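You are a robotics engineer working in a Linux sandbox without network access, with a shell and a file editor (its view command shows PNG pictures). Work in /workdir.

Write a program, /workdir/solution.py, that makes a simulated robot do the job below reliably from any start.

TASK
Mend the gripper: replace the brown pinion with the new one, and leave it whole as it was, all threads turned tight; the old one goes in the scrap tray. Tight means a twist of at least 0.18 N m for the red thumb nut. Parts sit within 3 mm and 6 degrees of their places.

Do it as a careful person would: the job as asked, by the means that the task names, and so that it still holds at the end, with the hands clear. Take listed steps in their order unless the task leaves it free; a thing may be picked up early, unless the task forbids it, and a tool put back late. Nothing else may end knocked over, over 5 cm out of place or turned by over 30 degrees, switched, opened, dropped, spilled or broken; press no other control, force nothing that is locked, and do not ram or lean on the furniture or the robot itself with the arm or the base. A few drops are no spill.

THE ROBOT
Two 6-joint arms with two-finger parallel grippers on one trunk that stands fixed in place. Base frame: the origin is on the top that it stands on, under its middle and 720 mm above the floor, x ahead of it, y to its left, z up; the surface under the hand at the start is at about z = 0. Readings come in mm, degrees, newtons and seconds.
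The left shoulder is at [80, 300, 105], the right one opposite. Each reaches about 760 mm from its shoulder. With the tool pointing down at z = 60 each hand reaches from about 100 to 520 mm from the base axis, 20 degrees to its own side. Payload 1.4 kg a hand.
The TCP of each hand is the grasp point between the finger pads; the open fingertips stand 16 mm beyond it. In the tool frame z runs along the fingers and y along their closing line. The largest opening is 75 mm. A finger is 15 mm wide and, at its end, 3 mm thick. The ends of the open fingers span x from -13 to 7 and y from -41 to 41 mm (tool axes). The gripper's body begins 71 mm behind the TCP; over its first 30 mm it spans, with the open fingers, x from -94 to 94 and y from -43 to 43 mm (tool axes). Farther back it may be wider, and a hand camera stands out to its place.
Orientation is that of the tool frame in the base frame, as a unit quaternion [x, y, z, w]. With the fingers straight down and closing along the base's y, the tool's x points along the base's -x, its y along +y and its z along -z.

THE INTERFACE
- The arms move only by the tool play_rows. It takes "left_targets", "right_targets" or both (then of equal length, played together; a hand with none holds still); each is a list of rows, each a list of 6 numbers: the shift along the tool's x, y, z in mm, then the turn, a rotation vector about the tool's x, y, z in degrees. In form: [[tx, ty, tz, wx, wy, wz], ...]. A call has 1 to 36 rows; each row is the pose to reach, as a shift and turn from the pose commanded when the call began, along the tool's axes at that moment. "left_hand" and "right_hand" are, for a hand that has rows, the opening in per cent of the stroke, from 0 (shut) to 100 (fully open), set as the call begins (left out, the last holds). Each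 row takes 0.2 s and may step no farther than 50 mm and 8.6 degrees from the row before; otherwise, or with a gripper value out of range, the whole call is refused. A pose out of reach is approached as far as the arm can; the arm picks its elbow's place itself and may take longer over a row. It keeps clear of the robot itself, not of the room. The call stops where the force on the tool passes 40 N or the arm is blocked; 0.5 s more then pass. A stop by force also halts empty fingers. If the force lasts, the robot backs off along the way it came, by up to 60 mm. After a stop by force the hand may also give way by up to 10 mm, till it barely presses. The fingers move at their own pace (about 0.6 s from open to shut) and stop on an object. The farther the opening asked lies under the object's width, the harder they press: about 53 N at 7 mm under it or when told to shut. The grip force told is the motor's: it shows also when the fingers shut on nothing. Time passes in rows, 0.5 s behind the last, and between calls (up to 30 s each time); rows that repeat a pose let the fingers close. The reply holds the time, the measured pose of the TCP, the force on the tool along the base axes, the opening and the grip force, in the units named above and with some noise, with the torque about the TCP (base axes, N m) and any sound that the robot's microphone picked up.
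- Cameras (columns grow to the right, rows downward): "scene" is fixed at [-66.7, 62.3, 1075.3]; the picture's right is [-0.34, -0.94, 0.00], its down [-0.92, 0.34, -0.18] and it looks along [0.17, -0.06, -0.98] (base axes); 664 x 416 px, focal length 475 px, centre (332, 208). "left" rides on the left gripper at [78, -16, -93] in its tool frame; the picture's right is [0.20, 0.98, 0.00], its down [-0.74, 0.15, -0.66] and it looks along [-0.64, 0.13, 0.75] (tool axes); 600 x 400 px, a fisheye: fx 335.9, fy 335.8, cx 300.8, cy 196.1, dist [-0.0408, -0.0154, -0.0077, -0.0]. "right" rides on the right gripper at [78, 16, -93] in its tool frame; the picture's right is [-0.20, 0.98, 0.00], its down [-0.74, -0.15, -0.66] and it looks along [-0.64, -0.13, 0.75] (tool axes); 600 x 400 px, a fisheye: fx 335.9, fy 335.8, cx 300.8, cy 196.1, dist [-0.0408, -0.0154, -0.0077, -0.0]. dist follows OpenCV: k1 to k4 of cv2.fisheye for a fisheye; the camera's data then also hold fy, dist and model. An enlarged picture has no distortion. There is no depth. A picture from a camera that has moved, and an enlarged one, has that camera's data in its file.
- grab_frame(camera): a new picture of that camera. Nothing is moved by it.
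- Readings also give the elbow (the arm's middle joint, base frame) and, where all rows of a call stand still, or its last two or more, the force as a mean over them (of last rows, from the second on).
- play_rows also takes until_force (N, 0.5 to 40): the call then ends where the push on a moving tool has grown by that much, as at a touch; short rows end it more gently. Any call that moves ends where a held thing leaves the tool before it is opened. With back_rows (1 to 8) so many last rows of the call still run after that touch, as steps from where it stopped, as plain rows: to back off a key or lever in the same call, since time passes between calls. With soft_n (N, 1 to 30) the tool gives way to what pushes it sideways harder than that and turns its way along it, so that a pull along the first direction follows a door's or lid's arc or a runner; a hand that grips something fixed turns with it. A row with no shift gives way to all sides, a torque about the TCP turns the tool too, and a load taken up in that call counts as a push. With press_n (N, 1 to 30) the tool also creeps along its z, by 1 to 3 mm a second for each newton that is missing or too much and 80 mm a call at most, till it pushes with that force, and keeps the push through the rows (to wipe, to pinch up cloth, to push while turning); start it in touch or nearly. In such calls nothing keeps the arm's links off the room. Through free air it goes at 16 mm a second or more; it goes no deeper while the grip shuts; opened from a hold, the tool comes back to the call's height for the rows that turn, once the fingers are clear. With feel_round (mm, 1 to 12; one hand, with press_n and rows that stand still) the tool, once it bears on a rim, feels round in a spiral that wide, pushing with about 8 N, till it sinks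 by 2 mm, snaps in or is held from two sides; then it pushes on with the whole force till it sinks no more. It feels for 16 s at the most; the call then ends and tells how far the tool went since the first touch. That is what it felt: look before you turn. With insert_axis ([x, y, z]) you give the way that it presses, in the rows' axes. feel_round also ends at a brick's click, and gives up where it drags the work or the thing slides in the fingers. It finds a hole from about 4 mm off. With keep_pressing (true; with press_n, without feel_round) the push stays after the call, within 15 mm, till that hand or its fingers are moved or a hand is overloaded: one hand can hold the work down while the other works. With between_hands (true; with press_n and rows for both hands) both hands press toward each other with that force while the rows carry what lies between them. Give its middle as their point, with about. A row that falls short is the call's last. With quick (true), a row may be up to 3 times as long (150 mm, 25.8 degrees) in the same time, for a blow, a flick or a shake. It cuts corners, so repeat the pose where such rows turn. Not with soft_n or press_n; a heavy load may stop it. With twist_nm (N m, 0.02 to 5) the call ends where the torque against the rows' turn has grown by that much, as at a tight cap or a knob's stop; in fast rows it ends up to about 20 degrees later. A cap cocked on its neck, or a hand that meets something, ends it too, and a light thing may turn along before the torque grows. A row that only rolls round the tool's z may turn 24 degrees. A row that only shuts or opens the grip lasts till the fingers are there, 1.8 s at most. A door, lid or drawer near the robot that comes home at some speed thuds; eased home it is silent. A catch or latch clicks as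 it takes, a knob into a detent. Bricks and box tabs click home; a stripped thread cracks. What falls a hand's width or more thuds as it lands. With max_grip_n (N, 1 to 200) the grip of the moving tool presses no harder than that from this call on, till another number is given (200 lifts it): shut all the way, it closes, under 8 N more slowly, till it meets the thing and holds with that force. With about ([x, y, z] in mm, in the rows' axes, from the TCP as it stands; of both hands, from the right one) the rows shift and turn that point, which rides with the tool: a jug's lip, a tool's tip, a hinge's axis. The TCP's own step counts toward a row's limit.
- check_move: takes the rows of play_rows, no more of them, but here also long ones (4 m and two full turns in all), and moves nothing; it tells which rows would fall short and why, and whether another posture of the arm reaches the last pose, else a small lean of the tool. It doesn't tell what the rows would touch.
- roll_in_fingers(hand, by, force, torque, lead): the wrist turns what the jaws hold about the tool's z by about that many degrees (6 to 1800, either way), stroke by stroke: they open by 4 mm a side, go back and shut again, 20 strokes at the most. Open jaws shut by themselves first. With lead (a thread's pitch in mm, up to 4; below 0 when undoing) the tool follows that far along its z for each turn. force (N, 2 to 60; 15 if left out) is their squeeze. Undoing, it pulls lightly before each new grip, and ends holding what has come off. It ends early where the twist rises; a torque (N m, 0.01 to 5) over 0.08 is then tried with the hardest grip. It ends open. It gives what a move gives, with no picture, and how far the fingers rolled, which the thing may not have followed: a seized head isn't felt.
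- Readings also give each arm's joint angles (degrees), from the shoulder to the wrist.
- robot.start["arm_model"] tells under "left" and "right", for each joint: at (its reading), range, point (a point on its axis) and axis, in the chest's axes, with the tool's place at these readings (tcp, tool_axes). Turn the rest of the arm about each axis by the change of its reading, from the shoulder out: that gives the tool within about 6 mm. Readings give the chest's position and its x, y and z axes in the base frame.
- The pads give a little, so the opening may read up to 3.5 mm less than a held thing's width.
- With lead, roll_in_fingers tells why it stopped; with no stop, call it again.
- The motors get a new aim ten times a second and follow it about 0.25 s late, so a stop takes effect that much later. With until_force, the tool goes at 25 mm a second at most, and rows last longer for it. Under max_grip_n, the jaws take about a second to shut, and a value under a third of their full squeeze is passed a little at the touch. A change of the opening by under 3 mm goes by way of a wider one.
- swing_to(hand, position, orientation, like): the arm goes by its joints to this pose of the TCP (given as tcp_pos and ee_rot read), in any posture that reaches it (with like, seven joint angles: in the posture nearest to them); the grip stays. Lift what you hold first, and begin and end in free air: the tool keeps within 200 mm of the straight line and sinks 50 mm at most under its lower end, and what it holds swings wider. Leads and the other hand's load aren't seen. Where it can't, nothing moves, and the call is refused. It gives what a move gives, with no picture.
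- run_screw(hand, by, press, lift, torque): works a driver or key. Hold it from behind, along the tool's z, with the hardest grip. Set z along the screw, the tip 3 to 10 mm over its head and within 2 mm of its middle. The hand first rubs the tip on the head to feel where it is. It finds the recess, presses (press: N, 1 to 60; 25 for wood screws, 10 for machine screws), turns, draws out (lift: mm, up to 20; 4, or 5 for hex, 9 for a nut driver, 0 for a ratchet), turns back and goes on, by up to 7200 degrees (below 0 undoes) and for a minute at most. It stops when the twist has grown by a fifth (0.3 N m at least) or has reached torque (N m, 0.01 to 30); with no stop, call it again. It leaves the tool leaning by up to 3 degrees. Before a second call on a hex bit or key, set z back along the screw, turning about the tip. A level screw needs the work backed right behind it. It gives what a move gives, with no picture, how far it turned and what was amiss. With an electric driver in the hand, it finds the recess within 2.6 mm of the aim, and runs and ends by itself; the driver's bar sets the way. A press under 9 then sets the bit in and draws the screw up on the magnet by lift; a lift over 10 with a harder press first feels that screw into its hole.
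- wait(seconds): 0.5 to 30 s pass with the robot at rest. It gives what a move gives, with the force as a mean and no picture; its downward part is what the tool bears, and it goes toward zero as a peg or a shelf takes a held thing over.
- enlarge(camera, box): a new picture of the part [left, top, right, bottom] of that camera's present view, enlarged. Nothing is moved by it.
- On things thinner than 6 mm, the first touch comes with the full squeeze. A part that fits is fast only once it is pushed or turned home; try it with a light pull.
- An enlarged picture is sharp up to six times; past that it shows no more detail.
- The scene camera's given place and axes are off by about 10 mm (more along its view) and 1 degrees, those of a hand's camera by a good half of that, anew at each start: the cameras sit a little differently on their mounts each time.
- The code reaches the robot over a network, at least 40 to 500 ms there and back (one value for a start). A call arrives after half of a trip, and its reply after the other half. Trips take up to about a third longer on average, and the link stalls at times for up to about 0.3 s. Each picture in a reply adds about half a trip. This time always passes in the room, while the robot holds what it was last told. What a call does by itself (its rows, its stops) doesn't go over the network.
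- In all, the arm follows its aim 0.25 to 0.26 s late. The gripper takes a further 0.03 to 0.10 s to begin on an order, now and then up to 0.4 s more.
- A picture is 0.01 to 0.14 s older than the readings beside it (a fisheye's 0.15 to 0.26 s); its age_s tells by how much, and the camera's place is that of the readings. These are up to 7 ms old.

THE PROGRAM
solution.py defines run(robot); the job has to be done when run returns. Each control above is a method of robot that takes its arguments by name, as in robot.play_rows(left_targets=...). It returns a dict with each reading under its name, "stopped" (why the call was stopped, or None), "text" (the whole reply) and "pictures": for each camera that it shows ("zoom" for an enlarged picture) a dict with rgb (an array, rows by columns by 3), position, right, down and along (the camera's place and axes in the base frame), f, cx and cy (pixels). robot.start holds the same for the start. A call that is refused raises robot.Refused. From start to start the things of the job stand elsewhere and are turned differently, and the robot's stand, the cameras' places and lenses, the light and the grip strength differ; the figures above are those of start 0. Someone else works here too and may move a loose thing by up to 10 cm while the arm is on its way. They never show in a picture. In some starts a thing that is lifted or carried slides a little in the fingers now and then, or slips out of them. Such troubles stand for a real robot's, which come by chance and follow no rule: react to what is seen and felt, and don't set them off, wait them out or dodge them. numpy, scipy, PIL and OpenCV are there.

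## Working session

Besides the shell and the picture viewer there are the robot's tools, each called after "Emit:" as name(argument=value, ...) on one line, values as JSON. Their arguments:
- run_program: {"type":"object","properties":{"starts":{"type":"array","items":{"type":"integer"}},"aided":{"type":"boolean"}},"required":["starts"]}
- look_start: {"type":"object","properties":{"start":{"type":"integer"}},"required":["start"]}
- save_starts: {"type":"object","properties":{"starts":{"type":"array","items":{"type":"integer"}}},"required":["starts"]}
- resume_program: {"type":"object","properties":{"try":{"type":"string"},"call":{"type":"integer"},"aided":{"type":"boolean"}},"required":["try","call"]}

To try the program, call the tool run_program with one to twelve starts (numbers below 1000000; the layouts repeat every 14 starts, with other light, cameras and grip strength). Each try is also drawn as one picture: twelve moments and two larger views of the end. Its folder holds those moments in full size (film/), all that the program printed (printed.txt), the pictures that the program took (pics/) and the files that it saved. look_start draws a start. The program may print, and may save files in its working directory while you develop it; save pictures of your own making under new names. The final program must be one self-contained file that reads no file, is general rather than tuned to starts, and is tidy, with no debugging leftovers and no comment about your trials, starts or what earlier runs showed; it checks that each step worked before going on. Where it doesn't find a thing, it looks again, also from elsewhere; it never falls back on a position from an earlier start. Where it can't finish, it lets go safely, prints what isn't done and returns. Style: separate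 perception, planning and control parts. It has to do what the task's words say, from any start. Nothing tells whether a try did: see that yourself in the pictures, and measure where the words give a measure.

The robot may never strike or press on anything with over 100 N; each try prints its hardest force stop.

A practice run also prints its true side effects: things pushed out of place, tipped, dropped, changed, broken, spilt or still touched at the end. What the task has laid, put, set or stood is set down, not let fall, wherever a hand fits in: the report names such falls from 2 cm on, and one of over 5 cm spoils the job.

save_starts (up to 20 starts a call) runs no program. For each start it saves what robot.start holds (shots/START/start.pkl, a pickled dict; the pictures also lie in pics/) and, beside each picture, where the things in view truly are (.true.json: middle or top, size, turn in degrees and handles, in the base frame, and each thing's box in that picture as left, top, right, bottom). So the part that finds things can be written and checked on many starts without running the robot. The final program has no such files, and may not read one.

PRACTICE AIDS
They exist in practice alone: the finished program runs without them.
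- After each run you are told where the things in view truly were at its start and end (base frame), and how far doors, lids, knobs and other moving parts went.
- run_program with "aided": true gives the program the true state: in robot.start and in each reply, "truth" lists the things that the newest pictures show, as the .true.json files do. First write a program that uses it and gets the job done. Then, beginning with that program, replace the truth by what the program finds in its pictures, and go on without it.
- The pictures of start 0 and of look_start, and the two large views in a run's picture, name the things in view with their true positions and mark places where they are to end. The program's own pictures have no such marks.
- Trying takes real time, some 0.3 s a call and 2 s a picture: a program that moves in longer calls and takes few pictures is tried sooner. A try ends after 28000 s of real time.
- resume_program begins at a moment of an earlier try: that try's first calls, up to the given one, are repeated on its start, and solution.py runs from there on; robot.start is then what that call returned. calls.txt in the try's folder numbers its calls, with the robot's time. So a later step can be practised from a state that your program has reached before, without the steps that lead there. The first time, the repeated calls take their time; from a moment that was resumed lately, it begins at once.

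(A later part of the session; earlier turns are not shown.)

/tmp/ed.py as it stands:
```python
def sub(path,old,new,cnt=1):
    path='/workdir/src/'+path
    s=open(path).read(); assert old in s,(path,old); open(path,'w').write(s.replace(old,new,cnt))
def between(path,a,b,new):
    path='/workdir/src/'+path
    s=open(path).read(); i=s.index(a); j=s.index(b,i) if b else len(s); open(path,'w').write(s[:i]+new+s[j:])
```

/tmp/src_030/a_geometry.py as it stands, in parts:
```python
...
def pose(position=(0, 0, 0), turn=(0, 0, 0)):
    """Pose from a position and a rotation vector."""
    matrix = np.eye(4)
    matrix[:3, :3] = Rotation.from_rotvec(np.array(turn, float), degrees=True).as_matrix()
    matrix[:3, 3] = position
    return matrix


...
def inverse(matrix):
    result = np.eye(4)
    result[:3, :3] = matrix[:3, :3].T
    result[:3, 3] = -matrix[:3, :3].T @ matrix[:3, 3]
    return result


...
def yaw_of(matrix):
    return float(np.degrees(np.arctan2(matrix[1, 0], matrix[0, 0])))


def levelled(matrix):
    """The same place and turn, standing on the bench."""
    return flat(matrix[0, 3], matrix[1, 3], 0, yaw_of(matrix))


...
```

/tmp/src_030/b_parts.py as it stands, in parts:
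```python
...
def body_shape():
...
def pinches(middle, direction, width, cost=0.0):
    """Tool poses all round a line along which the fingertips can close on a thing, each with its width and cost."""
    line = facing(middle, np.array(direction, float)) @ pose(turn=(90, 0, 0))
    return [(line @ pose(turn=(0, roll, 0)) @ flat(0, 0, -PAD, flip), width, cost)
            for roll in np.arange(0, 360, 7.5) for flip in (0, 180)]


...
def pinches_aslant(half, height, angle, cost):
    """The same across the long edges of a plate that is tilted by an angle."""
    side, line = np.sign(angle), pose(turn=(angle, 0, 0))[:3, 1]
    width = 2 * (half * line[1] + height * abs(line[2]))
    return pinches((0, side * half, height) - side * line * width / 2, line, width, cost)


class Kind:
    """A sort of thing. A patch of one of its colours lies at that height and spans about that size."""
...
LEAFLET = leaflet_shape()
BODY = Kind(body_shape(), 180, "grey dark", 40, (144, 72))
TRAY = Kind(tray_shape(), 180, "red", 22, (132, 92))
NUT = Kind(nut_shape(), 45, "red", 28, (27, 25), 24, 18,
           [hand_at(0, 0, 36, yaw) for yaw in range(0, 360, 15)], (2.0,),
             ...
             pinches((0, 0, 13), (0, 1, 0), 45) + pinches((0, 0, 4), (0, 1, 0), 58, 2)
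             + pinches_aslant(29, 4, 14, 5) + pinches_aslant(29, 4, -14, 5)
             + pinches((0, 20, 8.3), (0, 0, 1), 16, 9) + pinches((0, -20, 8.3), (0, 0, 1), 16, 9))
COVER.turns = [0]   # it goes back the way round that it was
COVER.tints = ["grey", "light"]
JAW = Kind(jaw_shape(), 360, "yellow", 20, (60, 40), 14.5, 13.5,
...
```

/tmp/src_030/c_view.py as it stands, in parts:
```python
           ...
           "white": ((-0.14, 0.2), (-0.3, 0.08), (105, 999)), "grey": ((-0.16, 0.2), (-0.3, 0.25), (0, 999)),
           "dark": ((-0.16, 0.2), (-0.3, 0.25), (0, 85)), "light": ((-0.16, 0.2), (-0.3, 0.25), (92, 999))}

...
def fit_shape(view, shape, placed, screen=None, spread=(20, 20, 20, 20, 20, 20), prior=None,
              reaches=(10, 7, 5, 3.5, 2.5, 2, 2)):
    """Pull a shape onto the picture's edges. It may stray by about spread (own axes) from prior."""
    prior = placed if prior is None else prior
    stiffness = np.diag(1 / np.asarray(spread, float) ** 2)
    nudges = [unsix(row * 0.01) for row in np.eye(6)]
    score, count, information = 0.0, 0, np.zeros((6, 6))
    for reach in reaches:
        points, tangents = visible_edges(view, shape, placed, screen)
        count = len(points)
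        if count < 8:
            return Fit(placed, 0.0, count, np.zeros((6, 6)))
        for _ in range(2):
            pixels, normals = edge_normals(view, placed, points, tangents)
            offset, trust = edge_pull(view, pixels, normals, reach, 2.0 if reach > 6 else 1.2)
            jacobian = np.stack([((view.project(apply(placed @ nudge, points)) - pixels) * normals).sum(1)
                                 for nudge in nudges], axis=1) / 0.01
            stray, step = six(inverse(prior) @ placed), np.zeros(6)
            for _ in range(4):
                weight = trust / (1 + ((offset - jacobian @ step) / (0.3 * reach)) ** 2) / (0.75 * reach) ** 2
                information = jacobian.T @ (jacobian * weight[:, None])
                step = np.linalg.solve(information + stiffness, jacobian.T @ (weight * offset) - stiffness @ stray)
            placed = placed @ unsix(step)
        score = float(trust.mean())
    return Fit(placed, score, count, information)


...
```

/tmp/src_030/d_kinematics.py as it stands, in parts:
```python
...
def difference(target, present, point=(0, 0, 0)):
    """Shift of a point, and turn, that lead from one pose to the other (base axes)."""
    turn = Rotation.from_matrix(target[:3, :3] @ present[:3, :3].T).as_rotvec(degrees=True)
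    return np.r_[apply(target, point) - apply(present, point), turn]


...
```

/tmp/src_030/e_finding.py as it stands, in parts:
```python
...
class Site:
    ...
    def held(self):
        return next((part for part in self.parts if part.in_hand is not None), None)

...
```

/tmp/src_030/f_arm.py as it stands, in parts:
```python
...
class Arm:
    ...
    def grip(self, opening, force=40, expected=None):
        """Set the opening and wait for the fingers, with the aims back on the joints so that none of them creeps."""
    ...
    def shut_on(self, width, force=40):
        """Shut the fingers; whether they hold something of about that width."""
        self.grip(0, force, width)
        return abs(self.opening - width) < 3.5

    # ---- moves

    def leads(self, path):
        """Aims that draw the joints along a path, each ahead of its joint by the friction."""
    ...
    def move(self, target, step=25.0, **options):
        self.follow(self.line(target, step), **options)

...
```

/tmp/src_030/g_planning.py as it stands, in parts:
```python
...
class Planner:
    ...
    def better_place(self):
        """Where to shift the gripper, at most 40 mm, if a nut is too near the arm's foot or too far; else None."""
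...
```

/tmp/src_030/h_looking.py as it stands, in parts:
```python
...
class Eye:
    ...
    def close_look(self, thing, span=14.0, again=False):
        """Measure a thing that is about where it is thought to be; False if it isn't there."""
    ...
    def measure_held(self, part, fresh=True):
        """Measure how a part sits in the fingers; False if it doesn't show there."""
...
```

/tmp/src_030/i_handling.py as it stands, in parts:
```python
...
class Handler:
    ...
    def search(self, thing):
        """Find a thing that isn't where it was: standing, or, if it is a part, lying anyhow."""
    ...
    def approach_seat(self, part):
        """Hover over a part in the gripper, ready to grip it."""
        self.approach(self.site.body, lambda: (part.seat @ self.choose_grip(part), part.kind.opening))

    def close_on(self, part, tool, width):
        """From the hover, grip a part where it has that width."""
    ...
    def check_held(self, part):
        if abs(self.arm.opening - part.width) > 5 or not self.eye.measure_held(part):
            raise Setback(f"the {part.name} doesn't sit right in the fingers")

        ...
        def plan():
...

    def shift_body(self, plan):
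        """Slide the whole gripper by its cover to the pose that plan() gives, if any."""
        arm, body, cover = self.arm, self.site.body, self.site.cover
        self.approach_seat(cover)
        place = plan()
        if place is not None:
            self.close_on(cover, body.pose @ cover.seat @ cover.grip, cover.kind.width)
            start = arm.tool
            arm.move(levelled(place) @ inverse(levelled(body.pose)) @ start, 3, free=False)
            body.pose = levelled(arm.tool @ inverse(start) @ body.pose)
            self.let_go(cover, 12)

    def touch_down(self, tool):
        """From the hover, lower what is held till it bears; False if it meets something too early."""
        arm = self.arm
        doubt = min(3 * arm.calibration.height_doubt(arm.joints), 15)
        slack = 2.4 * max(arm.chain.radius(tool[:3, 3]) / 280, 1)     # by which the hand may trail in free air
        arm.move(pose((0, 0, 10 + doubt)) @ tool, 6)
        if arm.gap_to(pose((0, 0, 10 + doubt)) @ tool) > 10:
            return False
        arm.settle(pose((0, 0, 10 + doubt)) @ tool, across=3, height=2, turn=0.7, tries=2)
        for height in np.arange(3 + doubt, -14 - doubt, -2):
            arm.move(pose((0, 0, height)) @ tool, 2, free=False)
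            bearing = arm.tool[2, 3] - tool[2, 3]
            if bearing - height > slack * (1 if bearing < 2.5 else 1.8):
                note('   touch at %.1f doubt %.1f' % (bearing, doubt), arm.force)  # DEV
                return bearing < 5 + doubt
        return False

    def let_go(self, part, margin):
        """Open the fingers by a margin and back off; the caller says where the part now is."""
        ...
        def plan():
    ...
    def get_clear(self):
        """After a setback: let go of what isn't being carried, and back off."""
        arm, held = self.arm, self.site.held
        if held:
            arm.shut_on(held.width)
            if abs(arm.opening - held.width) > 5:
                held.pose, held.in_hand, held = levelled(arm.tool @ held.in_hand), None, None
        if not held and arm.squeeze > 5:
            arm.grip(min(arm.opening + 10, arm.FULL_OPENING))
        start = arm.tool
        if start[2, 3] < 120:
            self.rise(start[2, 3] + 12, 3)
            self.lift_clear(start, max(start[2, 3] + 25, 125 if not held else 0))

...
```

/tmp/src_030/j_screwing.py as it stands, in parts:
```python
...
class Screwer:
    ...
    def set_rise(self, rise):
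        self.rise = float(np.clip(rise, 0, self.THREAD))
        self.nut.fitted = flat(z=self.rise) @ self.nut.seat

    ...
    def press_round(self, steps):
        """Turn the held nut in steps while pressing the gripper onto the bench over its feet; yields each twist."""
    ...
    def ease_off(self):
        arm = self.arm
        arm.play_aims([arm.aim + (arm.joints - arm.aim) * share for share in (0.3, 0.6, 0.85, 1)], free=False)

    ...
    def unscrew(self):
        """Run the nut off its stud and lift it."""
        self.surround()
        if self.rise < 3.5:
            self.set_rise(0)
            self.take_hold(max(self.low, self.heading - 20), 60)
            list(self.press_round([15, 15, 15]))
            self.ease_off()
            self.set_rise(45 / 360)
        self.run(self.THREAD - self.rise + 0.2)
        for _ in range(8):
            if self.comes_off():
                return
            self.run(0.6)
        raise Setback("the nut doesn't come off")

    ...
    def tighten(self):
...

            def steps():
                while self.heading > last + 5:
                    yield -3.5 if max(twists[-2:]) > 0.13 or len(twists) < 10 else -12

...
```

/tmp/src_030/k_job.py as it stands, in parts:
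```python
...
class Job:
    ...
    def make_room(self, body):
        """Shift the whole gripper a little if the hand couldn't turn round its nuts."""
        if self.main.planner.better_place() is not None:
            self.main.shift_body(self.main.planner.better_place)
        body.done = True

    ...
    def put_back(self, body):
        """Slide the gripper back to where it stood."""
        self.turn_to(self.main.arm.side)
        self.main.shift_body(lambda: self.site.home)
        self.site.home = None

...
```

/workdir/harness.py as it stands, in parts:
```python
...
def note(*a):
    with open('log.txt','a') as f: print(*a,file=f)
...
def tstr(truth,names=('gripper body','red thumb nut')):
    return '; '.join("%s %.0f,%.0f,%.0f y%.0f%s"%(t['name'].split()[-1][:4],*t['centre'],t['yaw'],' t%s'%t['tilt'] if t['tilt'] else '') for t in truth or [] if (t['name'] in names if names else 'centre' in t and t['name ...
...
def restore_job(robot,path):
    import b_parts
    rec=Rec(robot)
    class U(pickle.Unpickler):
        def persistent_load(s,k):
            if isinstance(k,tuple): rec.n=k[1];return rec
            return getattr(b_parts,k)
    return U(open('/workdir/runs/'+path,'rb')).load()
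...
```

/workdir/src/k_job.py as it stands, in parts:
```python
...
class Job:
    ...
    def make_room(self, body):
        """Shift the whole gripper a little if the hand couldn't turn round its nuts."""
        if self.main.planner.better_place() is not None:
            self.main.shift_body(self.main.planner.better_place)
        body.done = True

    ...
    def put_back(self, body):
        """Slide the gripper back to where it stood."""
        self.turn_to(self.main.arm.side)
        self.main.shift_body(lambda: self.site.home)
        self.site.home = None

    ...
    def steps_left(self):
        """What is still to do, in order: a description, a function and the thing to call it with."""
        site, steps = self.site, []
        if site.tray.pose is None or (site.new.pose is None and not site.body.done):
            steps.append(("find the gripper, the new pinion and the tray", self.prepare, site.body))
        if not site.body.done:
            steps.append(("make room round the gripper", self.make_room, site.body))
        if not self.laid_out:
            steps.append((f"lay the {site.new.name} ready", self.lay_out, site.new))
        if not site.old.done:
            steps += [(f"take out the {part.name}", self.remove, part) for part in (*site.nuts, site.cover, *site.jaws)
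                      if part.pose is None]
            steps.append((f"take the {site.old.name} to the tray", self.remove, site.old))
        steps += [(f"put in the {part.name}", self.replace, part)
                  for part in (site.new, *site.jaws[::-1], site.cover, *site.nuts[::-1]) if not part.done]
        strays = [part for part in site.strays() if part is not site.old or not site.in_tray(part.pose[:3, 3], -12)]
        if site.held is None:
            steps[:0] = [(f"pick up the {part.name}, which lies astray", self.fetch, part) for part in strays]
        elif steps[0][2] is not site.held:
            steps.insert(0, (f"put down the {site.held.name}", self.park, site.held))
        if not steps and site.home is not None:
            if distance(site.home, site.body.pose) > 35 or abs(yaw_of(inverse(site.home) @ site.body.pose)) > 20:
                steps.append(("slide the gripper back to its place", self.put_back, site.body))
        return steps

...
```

```bash
cd /workdir && cat harness.py mkdev.py build.py ev.sh /tmp/ed.py stub_drops.py; cat drops.py | head -120; cat tr.py
```

```text
import os; os.environ["OPENBLAS_NUM_THREADS"]="1"
import sys,pickle,time
sys.path.insert(0,'/workdir/src')
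import numpy as np
np.set_printoptions(precision=2,suppress=True,linewidth=200)
def note(*a):
    with open('log.txt','a') as f: print(*a,file=f)
class Rec:
    """records every call (for offline study) and counts them"""
    def __init__(s,robot,n=0): s._r=robot;s.start=robot.start;s.Refused=robot.Refused;s.n=n;s.last=robot.start;s.truth=robot.start.get('truth');s.seen={}
    def __getattr__(s,k):
        if k.startswith('_'): raise AttributeError(k)
        f=getattr(s._r,k)
        def g(**a):
            s.n+=1
            r=f(**a);s.last=r if 'time' in r else s.last
            if 'truth' in r: s.truth=r['truth']
            ex=[x for x in r['text'].split('\n') if not x.startswith(('stops so far','left_','right_','chest','left joints','right joints','time:','taken')) and 'of its own' not in x]
            if ex or r.get('stopped'): note('   #%d'%s.n,k,r.get('stopped'),ex)
            with open('calls.pkl','ab') as fh: pickle.dump((s.n,k,a,{x:y for x,y in r.items() if x!='pictures'}),fh)
            return r
        return g
    def __getstate__(s): return {'n':s.n}
    def __setstate__(s,d): s.__dict__.update(d)
def thing(truth,name): return [t for t in truth if t['name']==name]
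def tstr(truth,names=('gripper body','red thumb nut')):
    return '; '.join("%s %.0f,%.0f,%.0f y%.0f%s"%(t['name'].split()[-1][:4],*t['centre'],t['yaw'],' t%s'%t['tilt'] if t['tilt'] else '') for t in truth or [] if (t['name'] in names if names else 'centre' in t and t['name']!='leaflet'))
def save(name,obj): pickle.dump(obj,open(name+'.pkl','wb'))
def keep(view,**k):
    view._slopes={};view._edge_maps={}
    with open('views.pkl','ab') as fh: pickle.dump(dict(view=view,**k),fh)
def readall(p):
    out=[]
    with open(p,'rb') as f:
        while True:
            try:
                out.append(pickle.load(f))
                if isinstance(out[-1],dict) and 'view' in out[-1]: out[-1]["view"].forget()
            except EOFError: return out
T0=time.time()
def trace(eye,view,label,items=(),expected=None,**k):
    from a_geometry import six,inverse
    a=eye.arm
    for shape,fit in items:
        note('  #%d %s s%.2f n%d'%(a.robot.n,label,fit.score,fit.count),'' if expected is None else six(inverse(expected)@a.camera@fit.placed))
    import copy;v=copy.copy(view);v.forget()
    if 'sight' in k: k={}
    with open('views.pkl','ab') as fh: pickle.dump(dict(view=v,kind=label,n=a.robot.n,items=[(s,f.placed) for s,f in items],camera=a.camera,mount=a.calibration.mount(),w=a.opening,side=a.side,joints=a.joints,truth=a.robot.truth),fh)
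def checkpoint(job,label):
    r=job.robot
    note('== #%d t%.0f real%.0f cpu%.0f mem%.0f'%(r.n,r.last.get('time',0),time.time()-T0,time.process_time(),__import__('resource').getrusage(0).ru_maxrss/1e3),label,'|',tstr(r.truth,None))
    for s in [s for h in job.handlers.values() for s in h.sights]: s.view.forget()
    for h in job.handlers.values():
        if hasattr(h.eye,'view'): h.eye.view.forget()
    with open('st%d.pkl'%r.n,'wb') as fh: KindPickler(fh).dump(job)
KINDS=('BODY','TRAY','NUT','COVER','JAW','NEW_PINION','OLD_PINION')
class KindPickler(pickle.Pickler):
    def persistent_id(s,o):
        import b_parts
        if isinstance(o,b_parts.Kind): return [k for k in KINDS if getattr(b_parts,k) is o][0]
        if isinstance(o,Rec): return ('robot',o.n)
def restore_job(robot,path):
    import b_parts
    rec=Rec(robot)
    class U(pickle.Unpickler):
        def persistent_load(s,k):
            if isinstance(k,tuple): rec.n=k[1];return rec
            return getattr(b_parts,k)
    return U(open('/workdir/runs/'+path,'rb')).load()
import cv2 as _cv2; _cv2.setNumThreads(1)
def start_number(): return int(os.getcwd().rsplit('start',1)[1])
def inject(plan):
    """practice only: open the fingers on the way. plan: {(part name, 'out'|'in'): (share of the way, lift, turn about tool x, about tool y)}"""
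    import k_job as K
    plain=K.Handler.travel
    def travel(self,goal,opening=None):
        part,arm=self.site.held,self.arm
        key=(part.name,'in' if self.site.old.done else 'out') if part else None
        if key not in plan or goal is None: return plain(self,goal,opening)
        share,lift,rx,ry=plan.pop(key)
        stops=self.planner.route(goal,arm.opening)
        if len(stops)>2: arm.swing(stops.pop(0))
        path=K.between([arm.joints,stops[0]],1);arm.swing(path[min(int(share*len(path)),len(path)-1)])
        for k in (1,-1,.6,-.6,0):
            t=K.pose((0,0,lift))@arm.tool@K.pose(turn=(k*rx,k*ry,0))
            if self.chain_allows(t) and self.planner.passable([arm.joints_for(t,arm.joints)]): arm.move(t);break
        note('   DROP',key,(share,lift,k*rx,k*ry),arm.tool[:3,3])
        arm.grip(min(arm.opening+22,75));arm.pause()
        raise K.Setback('practice drop')
    K.Handler.travel=travel
LIMIT=[1700,3600]
_cp=checkpoint
def checkpoint(job,label):
    _cp(job,label)
    if job.robot.n>LIMIT[0] or time.time()-T0>LIMIT[1]:
        import k_job;raise k_job.Setback('practice limit')
import sys
body="    job=restore_job(robot,%r);job.work()"%sys.argv[1] if len(sys.argv)>1 else "    k_job.run(Rec(robot))"
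open('/workdir/solution.py','w').write("import sys; sys.path.insert(0,'/workdir')\nfrom harness import *\nimport k_job\ndef run(robot):\n"+body+"\n")
"""Concatenate src/*.py into one self-contained file."""
import glob,re,sys
out=[]
for f in sorted(glob.glob('/workdir/src/[a-k]_*.py')):
    lines=[l.rstrip() for l in open(f) if not l.rstrip().endswith('# DEV')]
    out.append('\n'.join(lines).strip('\n'))
text='\n\n\n'.join(out)+'\n'
open(sys.argv[1] if len(sys.argv)>1 else '/workdir/solution.py','w').write(text)
print(len(text.split('\n')),'lines;',sum(len(l)>120 for l in text.split('\n')),'over 120')
#!/bin/bash
# ev.sh PREFIX : events of a batch
for d in runs/$1*; do echo "--- ${d#runs/}"; grep -h '!!\|DROP\|Traceback' $d/log.txt | cut -d'|' -f1,2 | sed 's/(the readings.*//; s/!! setback//' | cut -c1-130 | uniq -c | sed 's/^ *//'; done
def sub(path,old,new,cnt=1):
    path='/workdir/src/'+path
    s=open(path).read(); assert old in s,(path,old); open(path,'w').write(s.replace(old,new,cnt))
def between(path,a,b,new):
    path='/workdir/src/'+path
    s=open(path).read(); i=s.index(a); j=s.index(b,i) if b else len(s); open(path,'w').write(s[:i]+new+s[j:])
import sys; sys.path.insert(0,'/workdir')
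from harness import *
import k_job,drops
def run(robot):
    if start_number() in drops.PLANS: inject(dict(drops.PLANS[start_number()]))
    k_job.run(Rec(robot))
N,C,J,O,P='thumb nut','cover','jaw','brown pinion','new pinion'
PLANS={
 55:{(C,'out'):(.05,0,0,0),(J,'in'):(.5,0,0,0)},
 56:{(C,'in'):(.9,0,0,0),(N,'out'):(.5,0,0,0)},
 57:{(C,'out'):(.4,0,0,0),(J,'in'):(1,0,0,0),(N,'in'):(1,0,0,0)},
 58:{(C,'in'):(.6,0,0,10),(J,'out'):(.3,0,0,0),(O,'out'):(.3,0,0,0)},
 59:{(C,'out'):(.2,0,0,0),(P,'in'):(.9,0,0,0),(N,'in'):(.7,0,0,0)},
 60:{(C,'in'):(1,0,0,0),(N,'out'):(.1,0,0,0),(J,'out'):(.05,0,0,0)},
}
"tr.py RUN a b pattern: log lines between two calls"
import sys,re
a,b=int(sys.argv[2]),int(sys.argv[3]);n=0;keep=sys.argv[4] if len(sys.argv)>4 else 'xxx'
for l in open(f'runs/{sys.argv[1]}/log.txt'):
    m=re.match(r'\s*(?:== )?#(\d+)',l);n=int(m[1]) if m else n
    if a<=n<=b and not re.search('check_move|surprise',l):
        parts=re.split(r'(?:; |\| | )(?=(?:body|pini|jaw|cove|nut|tray) -?\d+,)',l.rstrip())
        print((parts[0]+' '+'; '.join(p for p in parts[1:] if re.match(keep,p)))[:210])
```

```bash
cd /workdir && ls runs | tail -15; grep -n "==\|!!" runs/030_start54/log.txt | cut -c1-200 | head -50
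```

```text
027_start52
028_start51
029_start51
030_start53
030_start54
030_start55
030_start56
030_start57
030_start58
030_start59
030_start60
030_start61
030_start65
030_start79
030_start93
1:== #0 t0 real0 cpu1 mem115 find the gripper, the new pinion and the tray | body 179,201,31 y-80; pini 119,66,5 y21; jaw 188,216,52 y-80; jaw 171,187,52 y100; cove 179,201,53 y-80; nut 169,258,69 y-8
86:== #53 t110 real224 cpu28 mem198 make room round the gripper | body 179,201,31 y-80; pini 119,66,5 y21; jaw 188,216,52 y-80; jaw 171,187,52 y100; cove 179,201,53 y-80; nut 169,258,69 y-80; nut 190,
92:== #64 t136 real271 cpu30 mem198 lay the new pinion ready | body 179,201,31 y-79; pini 119,66,5 y21; jaw 188,215,52 y-80; jaw 171,187,52 y100; cove 179,201,53 y-79; nut 169,258,69 y-79; nut 190,144
113:== #92 t175 real333 cpu34 mem198 take out the thumb nut | body 179,201,31 y-79; pini 127,68,5 y31; jaw 188,215,52 y-80; jaw 171,187,52 y100; cove 179,201,53 y-79; nut 169,258,69 y-79; nut 190,144,
197:== #247 t467 real932 cpu49 mem198 take out the thumb nut | body 189,215,31 y-59; pini 127,68,5 y31; jaw 191,231,52 y-60; jaw 185,198,52 y121; cove 189,215,53 y-59; nut 275,277,16 y-75; nut 218,165
246:== #333 t657 real1245 cpu58 mem198 take out the cover | body 189,214,31 y-59; pini 127,68,5 y31; jaw 192,231,52 y-60; jaw 185,198,52 y121; cove 189,214,53 y-59; nut 275,277,16 y-75; nut 262,98,16 
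261:== #368 t717 real1320 cpu62 mem198 take out the jaw | body 189,214,31 y-59; pini 127,68,5 y31; jaw 192,231,52 y-60; jaw 185,198,52 y121; cove 81,498,8 y155; nut 275,277,16 y-75; nut 262,98,16 y-99
276:== #401 t772 real1397 cpu65 mem208 take out the jaw | body 189,214,31 y-59; pini 127,68,5 y31; jaw 192,231,52 y-60; jaw 230,36,24 y125; cove 81,498,8 y155; nut 275,277,16 y-75; nut 262,98,16 y-99;
291:== #430 t816 real1457 cpu67 mem208 take the brown pinion to the tray | body 189,214,31 y-59; pini 127,68,5 y31; jaw 100,140,24 y-3; jaw 230,36,24 y125; cove 81,498,8 y155; nut 275,277,16 y-75; nut
307:== #461 t863 real1528 cpu73 mem218 put in the new pinion | body 189,214,31 y-59; pini 127,68,5 y31; jaw 100,140,24 y-3; jaw 230,36,24 y125; cove 81,498,8 y155; nut 275,277,16 y-75; nut 262,98,16 y
330:== #493 t915 real1616 cpu76 mem218 put in the jaw | body 189,214,31 y-59; pini 189,215,33 y121; jaw 100,140,24 y-3; jaw 230,36,24 y125; cove 81,498,8 y155; nut 275,277,16 y-75; nut 262,98,16 y-99;
358:== #531 t970 real1721 cpu80 mem218 put in the jaw | body 189,214,31 y-59; pini 189,214,33 y121; jaw 192,231,52 y-59; jaw 230,36,24 y125; cove 81,498,8 y155; nut 275,277,16 y-75; nut 262,98,16 y-99
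386:== #566 t1021 real1824 cpu85 mem218 put in the cover | body 189,214,31 y-59; pini 189,215,33 y119; jaw 192,231,52 y-59; jaw 186,199,52 y120; cove 81,498,8 y155; nut 275,277,16 y-75; nut 262,98,16 
416:== #607 t1092 real1942 cpu91 mem218 put in the thumb nut | body 189,214,31 y-59; pini 189,215,33 y119; jaw 192,231,52 y-59; jaw 186,199,52 y121; cove 189,215,53 y-59; nut 275,277,16 y-75; nut 262,
516:== #740 t1339 real2528 cpu102 mem218 put in the thumb nut | body 189,214,31 y-60; pini 189,214,33 y118; jaw 193,230,52 y-60; jaw 186,198,52 y120; cove 189,214,53 y-60; nut 275,277,16 y-75; nut 218
616:!! setback put in the thumb nut | the arm stopped (out of reach) | body 189,214,31 y-60; pini 189,214,33 y118; jaw 193,230,52 y-60; jaw 186,198,52 y119; cove 189,214,53 y-60; nut 160,264,70 y135; 
617:== #898 t1619 real3166 cpu113 mem218 put in the thumb nut | body 189,214,31 y-60; pini 189,214,33 y118; jaw 193,230,52 y-60; jaw 186,198,52 y119; cove 189,214,53 y-60; nut 160,264,70 y135; nut 217
627:== #909 t1633 real3190 cpu115 mem218 put in the thumb nut | body 189,214,31 y-60; pini 189,214,33 y118; jaw 193,230,52 y-60; jaw 186,198,52 y119; cove 189,214,53 y-60; nut 160,264,70 y135; nut 217
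652:!! setback put in the thumb nut | the arm stopped (out of reach) | body 189,214,31 y-60; pini 189,214,33 y118; jaw 193,230,52 y-60; jaw 186,198,52 y119; cove 189,214,53 y-60; nut 160,264,69 y35; n
653:== #935 t1669 real3293 cpu118 mem218 put in the thumb nut | body 189,214,31 y-60; pini 189,214,33 y118; jaw 193,230,52 y-60; jaw 186,198,52 y119; cove 189,214,53 y-60; nut 160,264,69 y35; nut 217,
663:== #946 t1682 real3315 cpu119 mem218 put in the thumb nut | body 189,214,31 y-60; pini 189,214,33 y118; jaw 193,230,52 y-60; jaw 186,198,52 y119; cove 189,214,53 y-60; nut 160,264,69 y35; nut 217,
688:!! setback put in the thumb nut | the arm stopped (out of reach) | body 189,214,31 y-60; pini 189,214,33 y118; jaw 193,230,52 y-60; jaw 186,198,52 y119; cove 189,214,53 y-60; nut 160,264,69 y-67; 
689:== #971 t1716 real3413 cpu122 mem218 put in the thumb nut | body 189,214,31 y-60; pini 189,214,33 y118; jaw 193,230,52 y-60; jaw 186,198,52 y119; cove 189,214,53 y-60; nut 160,264,69 y-67; nut 218
699:== #982 t1730 real3437 cpu124 mem218 put in the thumb nut | body 189,214,31 y-60; pini 189,214,33 y118; jaw 193,230,52 y-60; jaw 186,198,52 y119; cove 189,214,53 y-60; nut 160,264,69 y-67; nut 218
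```

```bash
cd /workdir && grep -l -i "crack" runs/*/log.txt runs/*/printed.txt 2>/dev/null | head; cat > t37.py <<'E'
import re,sys,glob
# last presses of each tightening: twist reading and true rel yaw
for d in sorted(glob.glob('runs/027_*')+glob.glob('runs/030_*')):
    seq=[];out=[];on=False
    for l in open(d+'/log.txt'):
        if l.startswith('=='):
            on='put in the thumb' in l
        m=re.match(r'\s+press (-?\d+) twist (-?[\d.]+)',l)
        if m and on:
            b=re.search(r'body (-?\d+),(-?\d+),\d+ y(-?\d+)',l);ns=re.findall(r'nut (-?\d+),(-?\d+),(\d+) y(-?\d+)',l)
            seq.append((float(m[2]),int(b[3]) if b else None,ns))
        elif seq and (l.startswith('==') or 'fitted thumb' in l):
            # which nut turned
            a,b=seq[0],seq[-1]
            k=[i for i in range(min(len(a[2]),len(b[2]))) if abs(int(a[2][i][3])-int(b[2][i][3]))>3 and int(b[2][i][2])>60]
            if k and b[1] is not None:
                k=k[-1] if len(k)==1 else max(k,key=lambda i:sum(abs(int(x[2][i][3])-int(y[2][i][3]))>1 for x,y in zip(seq,seq[1:]) if len(x[2])>i and len(y[2])>i))
                out.append(' '.join('%.2f/%d'%(t,(int(n[k][3])-y+180)%360-180) for t,y,n in seq[-8:] if len(n)>k and y is not None))
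            seq=[]
    for o in out: print(d[5:],o)
E
python t37.py
```

```text
027_start41 0.01/-20 -0.06/-32 0.05/-43 0.09/-55 0.12/-66 0.30/-77 0.35/-80 0.41/-82
027_start41 0.04/5 0.08/-7 0.16/-18 0.16/-21 0.25/-24 0.27/-27 0.31/-30 0.36/-33
027_start42 0.03/-49 0.14/-61 0.15/-63 0.16/-67 0.21/-70 0.24/-73 0.31/-76 0.41/-78
027_start42 0.06/-25 0.03/-38 0.04/-49 0.09/-60 0.25/-71 0.27/-74 0.33/-77 0.39/-80
027_start43 0.13/-23 0.10/-36 0.10/-47 0.20/-59 0.24/-61 0.26/-65 0.28/-68 0.50/-71
027_start43 0.08/22 0.10/10 0.13/-2 0.13/-14 0.20/-24 0.28/-28 0.35/-29 0.32/-33
027_start44 0.06/-35 0.10/-47 0.12/-58 0.21/-69 0.25/-71 0.32/-74 0.31/-76 0.33/-78
027_start44 -0.02/-22 0.03/-34 0.04/-46 0.09/-57 0.22/-68 0.29/-71 0.30/-74 0.36/-77
027_start45 0.03/20 0.04/8 0.06/-4 0.13/-15 0.26/-27 0.30/-30 0.35/-31 0.41/-35
027_start45 0.07/-35 0.11/-47 0.14/-58 0.18/-61 0.27/-65 0.28/-68 0.32/-71 0.38/-74
027_start46 0.08/-47 0.20/-58 0.16/-61 0.17/-64 0.22/-68 0.33/-71 0.29/-73 0.40/-76
027_start46 0.03/76 0.02/64 0.04/52 0.06/40 0.07/29 0.34/18 0.31/15 0.37/12
027_start47 0.05/-37 0.11/-48 0.14/-59 0.19/-63 0.23/-66 0.28/-69 0.36/-72 0.36/-75
027_start47 0.08/-1 0.08/-13 0.21/-24 0.30/-27 0.24/-30 0.26/-34 0.39/-37 0.40/-40
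027_start48 0.08/-166 0.12/-177 0.08/171 0.22/160 0.20/157 0.30/154 0.36/151 0.38/148
027_start48 0.04/100 0.06/88 0.09/77 0.18/66 0.27/62 0.29/60 0.32/56 0.35/53
027_start49 0.02/-42 0.11/-54 0.14/-64 0.17/-67 0.13/-69 0.00/-69 0.42/-69 0.37/-70
027_start49 0.19/-27 0.27/-29 0.29/-32 0.34/-35 0.22/-38 0.14/-37 0.35/-38 0.60/-40
027_start50 0.06/12 0.10/0 0.19/-11 0.16/-15 0.20/-18 0.25/-21 0.36/-24 0.34/-28
027_start50 0.23/-110 0.26/-113 0.27/-116 0.22/-116 0.16/-117 0.30/-118 0.33/-121 0.41/-124
027_start52 0.13/-52 0.11/-56 0.15/-59 0.19/-62 0.24/-65 0.29/-68 0.34/-72 0.39/-75
027_start52 0.02/-13 0.15/-24 0.19/-27 0.20/-31 0.28/-34 0.26/-37 0.33/-40 0.37/-43
030_start53 0.01/-8 0.05/-20 0.07/-33 0.09/-44 0.11/-56 0.32/-67 0.34/-70 0.33/-73
030_start53 0.07/7 0.09/-5 0.17/-16 0.20/-19 0.22/-23 0.26/-26 0.34/-29 0.40/-32
030_start54 0.13/-55 0.17/-58 0.13/-62 0.22/-65 0.24/-68 0.26/-71 0.33/-74 0.36/-77
030_start54 -0.01/-82 0.06/-94 0.05/-106 0.00/-118 0.03/-130 0.10/-142 0.08/-153 0.22/-165
030_start54 0.00/178 -0.02/166 0.01/154 0.02/143 -0.02/131 0.03/119 -0.05/107 0.03/95
030_start54 0.06/77 0.03/65 0.01/52 0.06/41 0.09/28 0.05/17 -0.02/5 0.01/-7
030_start54 0.05/-15 0.12/-27 0.10/-38 0.17/-49 0.24/-53 0.25/-56 0.35/-59 0.44/-62
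030_start55 0.17/-19 0.23/-22 0.30/-24 0.24/-27 0.16/-28 0.03/-28 0.33/-28 0.33/-30
030_start55 0.03/10 0.07/-2 0.06/-13 0.22/-24 0.25/-27 0.30/-30 0.32/-33 0.35/-36
030_start56 0.24/-70 0.27/-72 0.29/-75 0.33/-77 0.27/-79 0.29/-79 0.44/-80 0.48/-83
030_start56 -0.03/9 0.01/-3 0.05/-15 0.20/-25 0.27/-28 0.29/-31 0.32/-34 0.42/-37
030_start58 0.05/-31 0.07/-43 0.09/-54 0.20/-65 0.20/-69 0.29/-72 0.33/-74 0.31/-78
030_start58 0.26/-71 0.41/-75 0.24/-76 0.35/-77 0.25/-78 0.23/-78 0.34/-79 0.42/-81
030_start60 -0.00/-40 0.12/-51 0.14/-62 0.20/-66 0.27/-69 0.25/-71 0.36/-74 0.39/-78
030_start60 0.04/107 0.02/95 0.08/83 0.15/72 0.22/69 0.30/66 0.29/62 0.38/59
030_start61 0.17/-56 0.13/-59 0.18/-62 0.25/-65 0.28/-69 0.24/-72 0.31/-74 0.41/-77
030_start61 0.14/-19 0.16/-22 0.21/-25 0.27/-28 0.26/-32 0.29/-34 0.37/-38 0.41/-41
030_start65 0.08/-29 0.09/-40 0.08/-52 0.18/-63 0.26/-66 0.28/-70 0.30/-73 0.39/-76
030_start65 0.02/-43 0.09/-55 0.17/-66 0.19/-69 0.26/-72 0.29/-74 0.35/-78 0.36/-80
030_start79 0.07/-37 0.10/-48 0.16/-59 0.20/-63 0.23/-66 0.25/-69 0.30/-72 0.41/-75
030_start79 -0.01/-15 -0.02/-27 0.03/-39 0.04/-50 0.12/-62 0.27/-73 0.33/-75 0.38/-78
030_start93 0.11/-39 0.10/-50 0.14/-61 0.24/-64 0.23/-68 0.29/-71 0.29/-74 0.40/-77
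030_start93 0.02/-23 0.06/-35 0.06/-47 0.09/-58 0.21/-70 0.29/-73 0.37/-75 0.37/-79
```

```bash
cd /workdir && cat > /tmp/e31.py <<'E'
import sys; sys.path.insert(0,'/tmp')
from ed import *
# 1 cover rib grips
sub('b_parts.py','''             + pinches_aslant(29, 4, 14, 5) + pinches_aslant(29, 4, -14, 5)
''','''             + pinches((0, 19.9, 13.5), (0, 1, 0), 4.1, 6) + pinches((0, -19.9, 13.5), (0, 1, 0), 4.1, 6)
             + pinches_aslant(29, 4, 14, 5) + pinches_aslant(29, 4, -14, 5)
''')
sub('f_arm.py','''        self.grip(0, force, width)
        return abs(self.opening - width) < 3.5
''','''        self.grip(0, force, width)
        return self.holds(width, 3.5)

    def holds(self, width, slack=5.0):
        return abs(self.opening - width) < min(slack, 0.7 * width)
''')
sub('i_handling.py','if abs(self.arm.opening - part.width) > 5 or not self.eye.measure_held(part):','if not (self.arm.holds(part.width) and self.eye.measure_held(part)):')
sub('i_handling.py','if abs(arm.opening - held.width) > 5:','if not arm.holds(held.width):')
# 2 sheen
sub('c_view.py','''"light": ((-0.16, 0.2), (-0.3, 0.25), (92, 999))}''','''"light": ((-0.16, 0.2), (-0.3, 0.25), (92, 999)),
           "sheen": ((-0.6, -0.16), (-0.3, 0.04), (45, 999))}''')
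sub('b_parts.py','COVER.tints = ["grey", "light"]','COVER.tints = ["sheen", "grey", "light"]')
# 3 shift by lifting
between('i_handling.py','    def shift_body(self, plan):','    def touch_down(','''    def shift_body(self, plan):
        """Lift the whole gripper a little by its cover and stand it in the pose that plan() gives, if any."""
        arm, body, cover = self.arm, self.site.body, self.site.cover
        self.approach_seat(cover)
        place = plan()
        if place is None:
            return
        self.close_on(cover, body.pose @ cover.seat @ cover.grip, cover.kind.width)
        arm.shut_on(cover.kind.width, 60)
        start, in_hand = arm.tool, inverse(arm.tool) @ body.pose
        goal = levelled(place) @ inverse(levelled(body.pose)) @ start
        try:
            for tool, lift in ((start, 5), (start, 11), (goal, 11), (goal, 3), (goal, -1)):
                arm.move(pose((0, 0, lift)) @ tool, 3, free=False)
                note('   shift', difference(pose((0, 0, lift)) @ tool, arm.tool), arm.force, tstr(arm.robot.truth))  # DEV
        finally:
            body.pose = levelled(arm.tool @ in_hand)
        self.let_go(cover, 12)
        if not self.eye.close_look(body, 40):
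            self.search(body)

''')
sub('k_job.py','''        if self.main.planner.better_place() is not None:
            self.main.shift_body(self.main.planner.better_place)
''','''        for _ in range(2):
            if self.main.planner.better_place() is not None:
                self.main.shift_body(self.main.planner.better_place)
''')
sub('k_job.py','"""Slide the gripper back to where it stood."""','"""Stand the gripper where it stood before."""')
sub('k_job.py','''> 35 or abs(yaw_of(inverse(site.home) @ site.body.pose)) > 20:
                steps.append(("slide the gripper back to its place"''','''> 32 or abs(yaw_of(inverse(site.home) @ site.body.pose)) > 18:
                steps.append(("put the gripper back in its place"''')
# 4 tighten
between('j_screwing.py','            def steps():','                    self.ease_off()\n                    self.set_rise(0)','''            def steps(left):
                while left > 2.5:
                    step = min(3.5 if max(twists[-2:]) > 0.13 or len(twists) < 10 else 12, left)
                    left -= step
                    yield -step

            for twist in self.press_round(steps(self.heading - last)):
                twists.append(twist)
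                if np.mean(twists[-5:]) >= self.TIGHT or min(twists[-2:]) > self.TIGHT + 0.1 or min(twists[-8:]) > 0.2:
''')
E
python /tmp/e31.py && sed -n 196,222p src/j_screwing.py && cat t36.py && timeout 500 python t36.py | tail -15
```

```text
        if not self.nut.done:
            self.unscrew()

    def tighten(self):
        """Turn on step by step till the twist is reached, or stays high for long; whether that came about."""
        spare = max(self.high - self.low - 170, 0)
        first, last = self.high - 0.3 * spare, self.low + 0.7 * spare
        for _ in range(int(1700 / (first - last)) + 1):
            self.take_hold(first, 60, look=True)
            twists = [0.0] * 8

            def steps(left):
                while left > 2.5:
                    step = min(3.5 if max(twists[-2:]) > 0.13 or len(twists) < 10 else 12, left)
                    left -= step
                    yield -step

            for twist in self.press_round(steps(self.heading - last)):
                twists.append(twist)
                if np.mean(twists[-5:]) >= self.TIGHT or min(twists[-2:]) > self.TIGHT + 0.1 or min(twists[-8:]) > 0.2:
                    self.ease_off()
                    self.set_rise(0)
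                    return True
            self.ease_off()
            self.set_rise(self.rise - (first - last) / 360)
        return False
"colour statistics of the cover"
from harness import *
from k_job import *
import glob
rows=[]
for run in sorted(glob.glob('runs/027*')+glob.glob('runs/030*')):
    with open(run+'/views.pkl','rb') as f:
        while True:
            try: d=pickle.load(f)
            except EOFError: break
            if d['kind']!='close cover' : continue
            v=d['view'];v.forget();shape,pl=d['items'][0]
            fit=fit_shape(v,shape,pl,None,reaches=(2,))
            if fit.score<0.62: continue
            scr=hand_shape(d['w']).placed(inverse(d['mount']))
            p=apply(pl,COVER.filling[:300]);p=p[v.contains(v.project(p))&~scr.hides(np.zeros(3),p)]
            c,r=np.round(v.project(p)).astype(int).T;rgb=cv2.GaussianBlur(v.rgb.astype(np.float32),(0,0),.8)[r,c]+4
            a,b=np.log(rgb[:,0]/rgb[:,1]),np.log(rgb[:,2]/rgb[:,1])
            bm=v.mask('bench');B=np.median(v.rgb[bm].astype(float)+4,0)
            rows.append((colour_share(v,COVER,fit.placed,scr),*np.percentile(a,(5,50,95)),*np.percentile(b,(5,50,95)),np.median(rgb.mean(1)),np.log(B[0]/B[1]),np.log(B[2]/B[1]),v.shows('bench',p).mean(),int(run[-2:]),d['n']))
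rows.sort();print(len(rows));print(np.array(rows[:16]));print(np.array(rows[-3:]))
 [  0.91  -0.39  -0.19  -0.05  -0.09  -0.04   0.13  96.35  -0.36   0.22   0.06  50.   486.  ]
 [  0.91  -0.52  -0.21  -0.04  -0.12  -0.07   0.1   86.79  -0.35   0.21   0.06  56.   517.  ]
 [  0.91  -0.5   -0.21  -0.04  -0.11  -0.07   0.1   89.83  -0.34   0.21   0.06  56.   307.  ]
 [  0.91  -0.46  -0.2   -0.04  -0.11  -0.07   0.13  90.35  -0.34   0.2    0.07  56.   593.  ]
 [  0.92  -0.4   -0.28  -0.11  -0.12  -0.1    0.12  89.4   -0.35   0.21   0.05  56.   536.  ]
 [  0.92  -0.39  -0.27  -0.11  -0.12  -0.09   0.12  95.19  -0.36   0.2    0.06  56.   545.  ]
 [  0.92  -0.23  -0.02   0.01  -0.11  -0.08   0.09 119.31  -0.26   0.17   0.05  44.   247.  ]
 [  0.92  -0.21  -0.05  -0.01  -0.15  -0.1    0.07 100.31  -0.3    0.18   0.04  65.   323.  ]
 [  0.92  -0.29  -0.08  -0.01  -0.09  -0.04   0.15 122.29  -0.34   0.21   0.07  41.   262.  ]
 [  0.92  -0.27  -0.05  -0.    -0.12  -0.04   0.13 151.16  -0.29   0.18   0.06  51.   253.  ]
 [  0.92  -0.3   -0.08  -0.01  -0.09  -0.04   0.14 121.53  -0.34   0.22   0.07  41.   473.  ]
 [  0.93  -0.23  -0.02   0.01  -0.11  -0.07   0.1  131.34  -0.26   0.16   0.05  44.   501.  ]]
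[[  0.98  -0.32  -0.16  -0.06  -0.13  -0.09  -0.01 101.47  -0.35   0.2    0.01  56.   551.  ]
 [  0.98  -0.25  -0.03   0.04  -0.06  -0.01   0.04 113.78  -0.27   0.24   0.02  60.   276.  ]
 [  0.99  -0.17  -0.05  -0.02  -0.06  -0.     0.03 123.14  -0.31   0.24   0.    57.   583.  ]]
```

```bash
cd /workdir && python - <<'E'
import sys; sys.path.insert(0,'/tmp')
from ed import *
sub('b_parts.py','''BODY = Kind(body_shape(), 180, "grey dark", 40, (144, 72))
''','''BODY = Kind(body_shape(), 180, "grey dark", 40, (144, 72))
BODY.tints = ["sheen", "grey", "dark"]
''')
E
cat > solution.py <<'E'
import sys; sys.path.insert(0,'/workdir')
from harness import *
import k_job
def run(robot):
    job=restore_job(robot,'030_start54/st53.pkl')
    job.make_room(job.site.body)
    note('after',tstr(job.robot.truth,None), job.site.body.pose[:2,3], k_job.yaw_of(job.site.body.pose))
    job.put_back(job.site.body)
    note('after',tstr(job.robot.truth,None), job.site.body.pose[:2,3], k_job.yaw_of(job.site.body.pose))
E
```

```text
(no output)
```

Emit:
resume_program(try="030_start54", call=53, aided=true)

```text
start 54: the program ran to its end; ended at 196 s after 52 calls; force stops 0; side effects: none; picture: runs/031_start54/film.png
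truly, at the start (base frame, mm): gripper body middle [179.0, 201.0, 31.0], turned -80.0 degrees; new pinion middle [119.0, 66.0, 5.0], turned 21.0 degrees; yellow jaw middle [188.0, 216.0, 52.0], turned -80.0 degrees; yellow jaw middle [171.0, 187.0, 52.0], turned 100.0 degrees; slotted cover middle [179.0, 201.0, 53.0], turned -80.0 degrees; red thumb nut middle [169.0, 258.0, 69.0], turned -80.0 degrees; red thumb nut middle [190.0, 144.0, 69.0], turned -80.0 degrees; brown pinion middle [179.0, 201.0, 33.0], turned -80.0 degrees; grip scrap top [238.0, 420.0, 4.0], turned -132.0 degrees; scrap tray middle [238.0, 420.0, 14.0], turned -132.0 degrees; leaflet middle [487.0, 369.0, 133.0], turned -104.0 degrees
truly, at the end (base frame, mm): gripper body middle [181.0, 198.0, 31.0], turned -79.0 degrees; new pinion middle [119.0, 66.0, 5.0], turned 21.0 degrees; yellow jaw middle [189.0, 213.0, 52.0], turned -80.0 degrees; yellow jaw middle [172.0, 184.0, 52.0], turned 100.0 degrees; slotted cover middle [181.0, 198.0, 53.0], turned -79.0 degrees; red thumb nut middle [170.0, 255.0, 69.0], turned -79.0 degrees; red thumb nut middle [191.0, 141.0, 69.0], turned -79.0 degrees; brown pinion middle [181.0, 198.0, 33.0], turned -79.0 degrees; grip scrap top [238.0, 420.0, 4.0], turned -132.0 degrees; scrap tray middle [238.0, 420.0, 14.0], turned -132.0 degrees; leaflet middle [487.0, 369.0, 133.0], turned -104.0 degrees
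```

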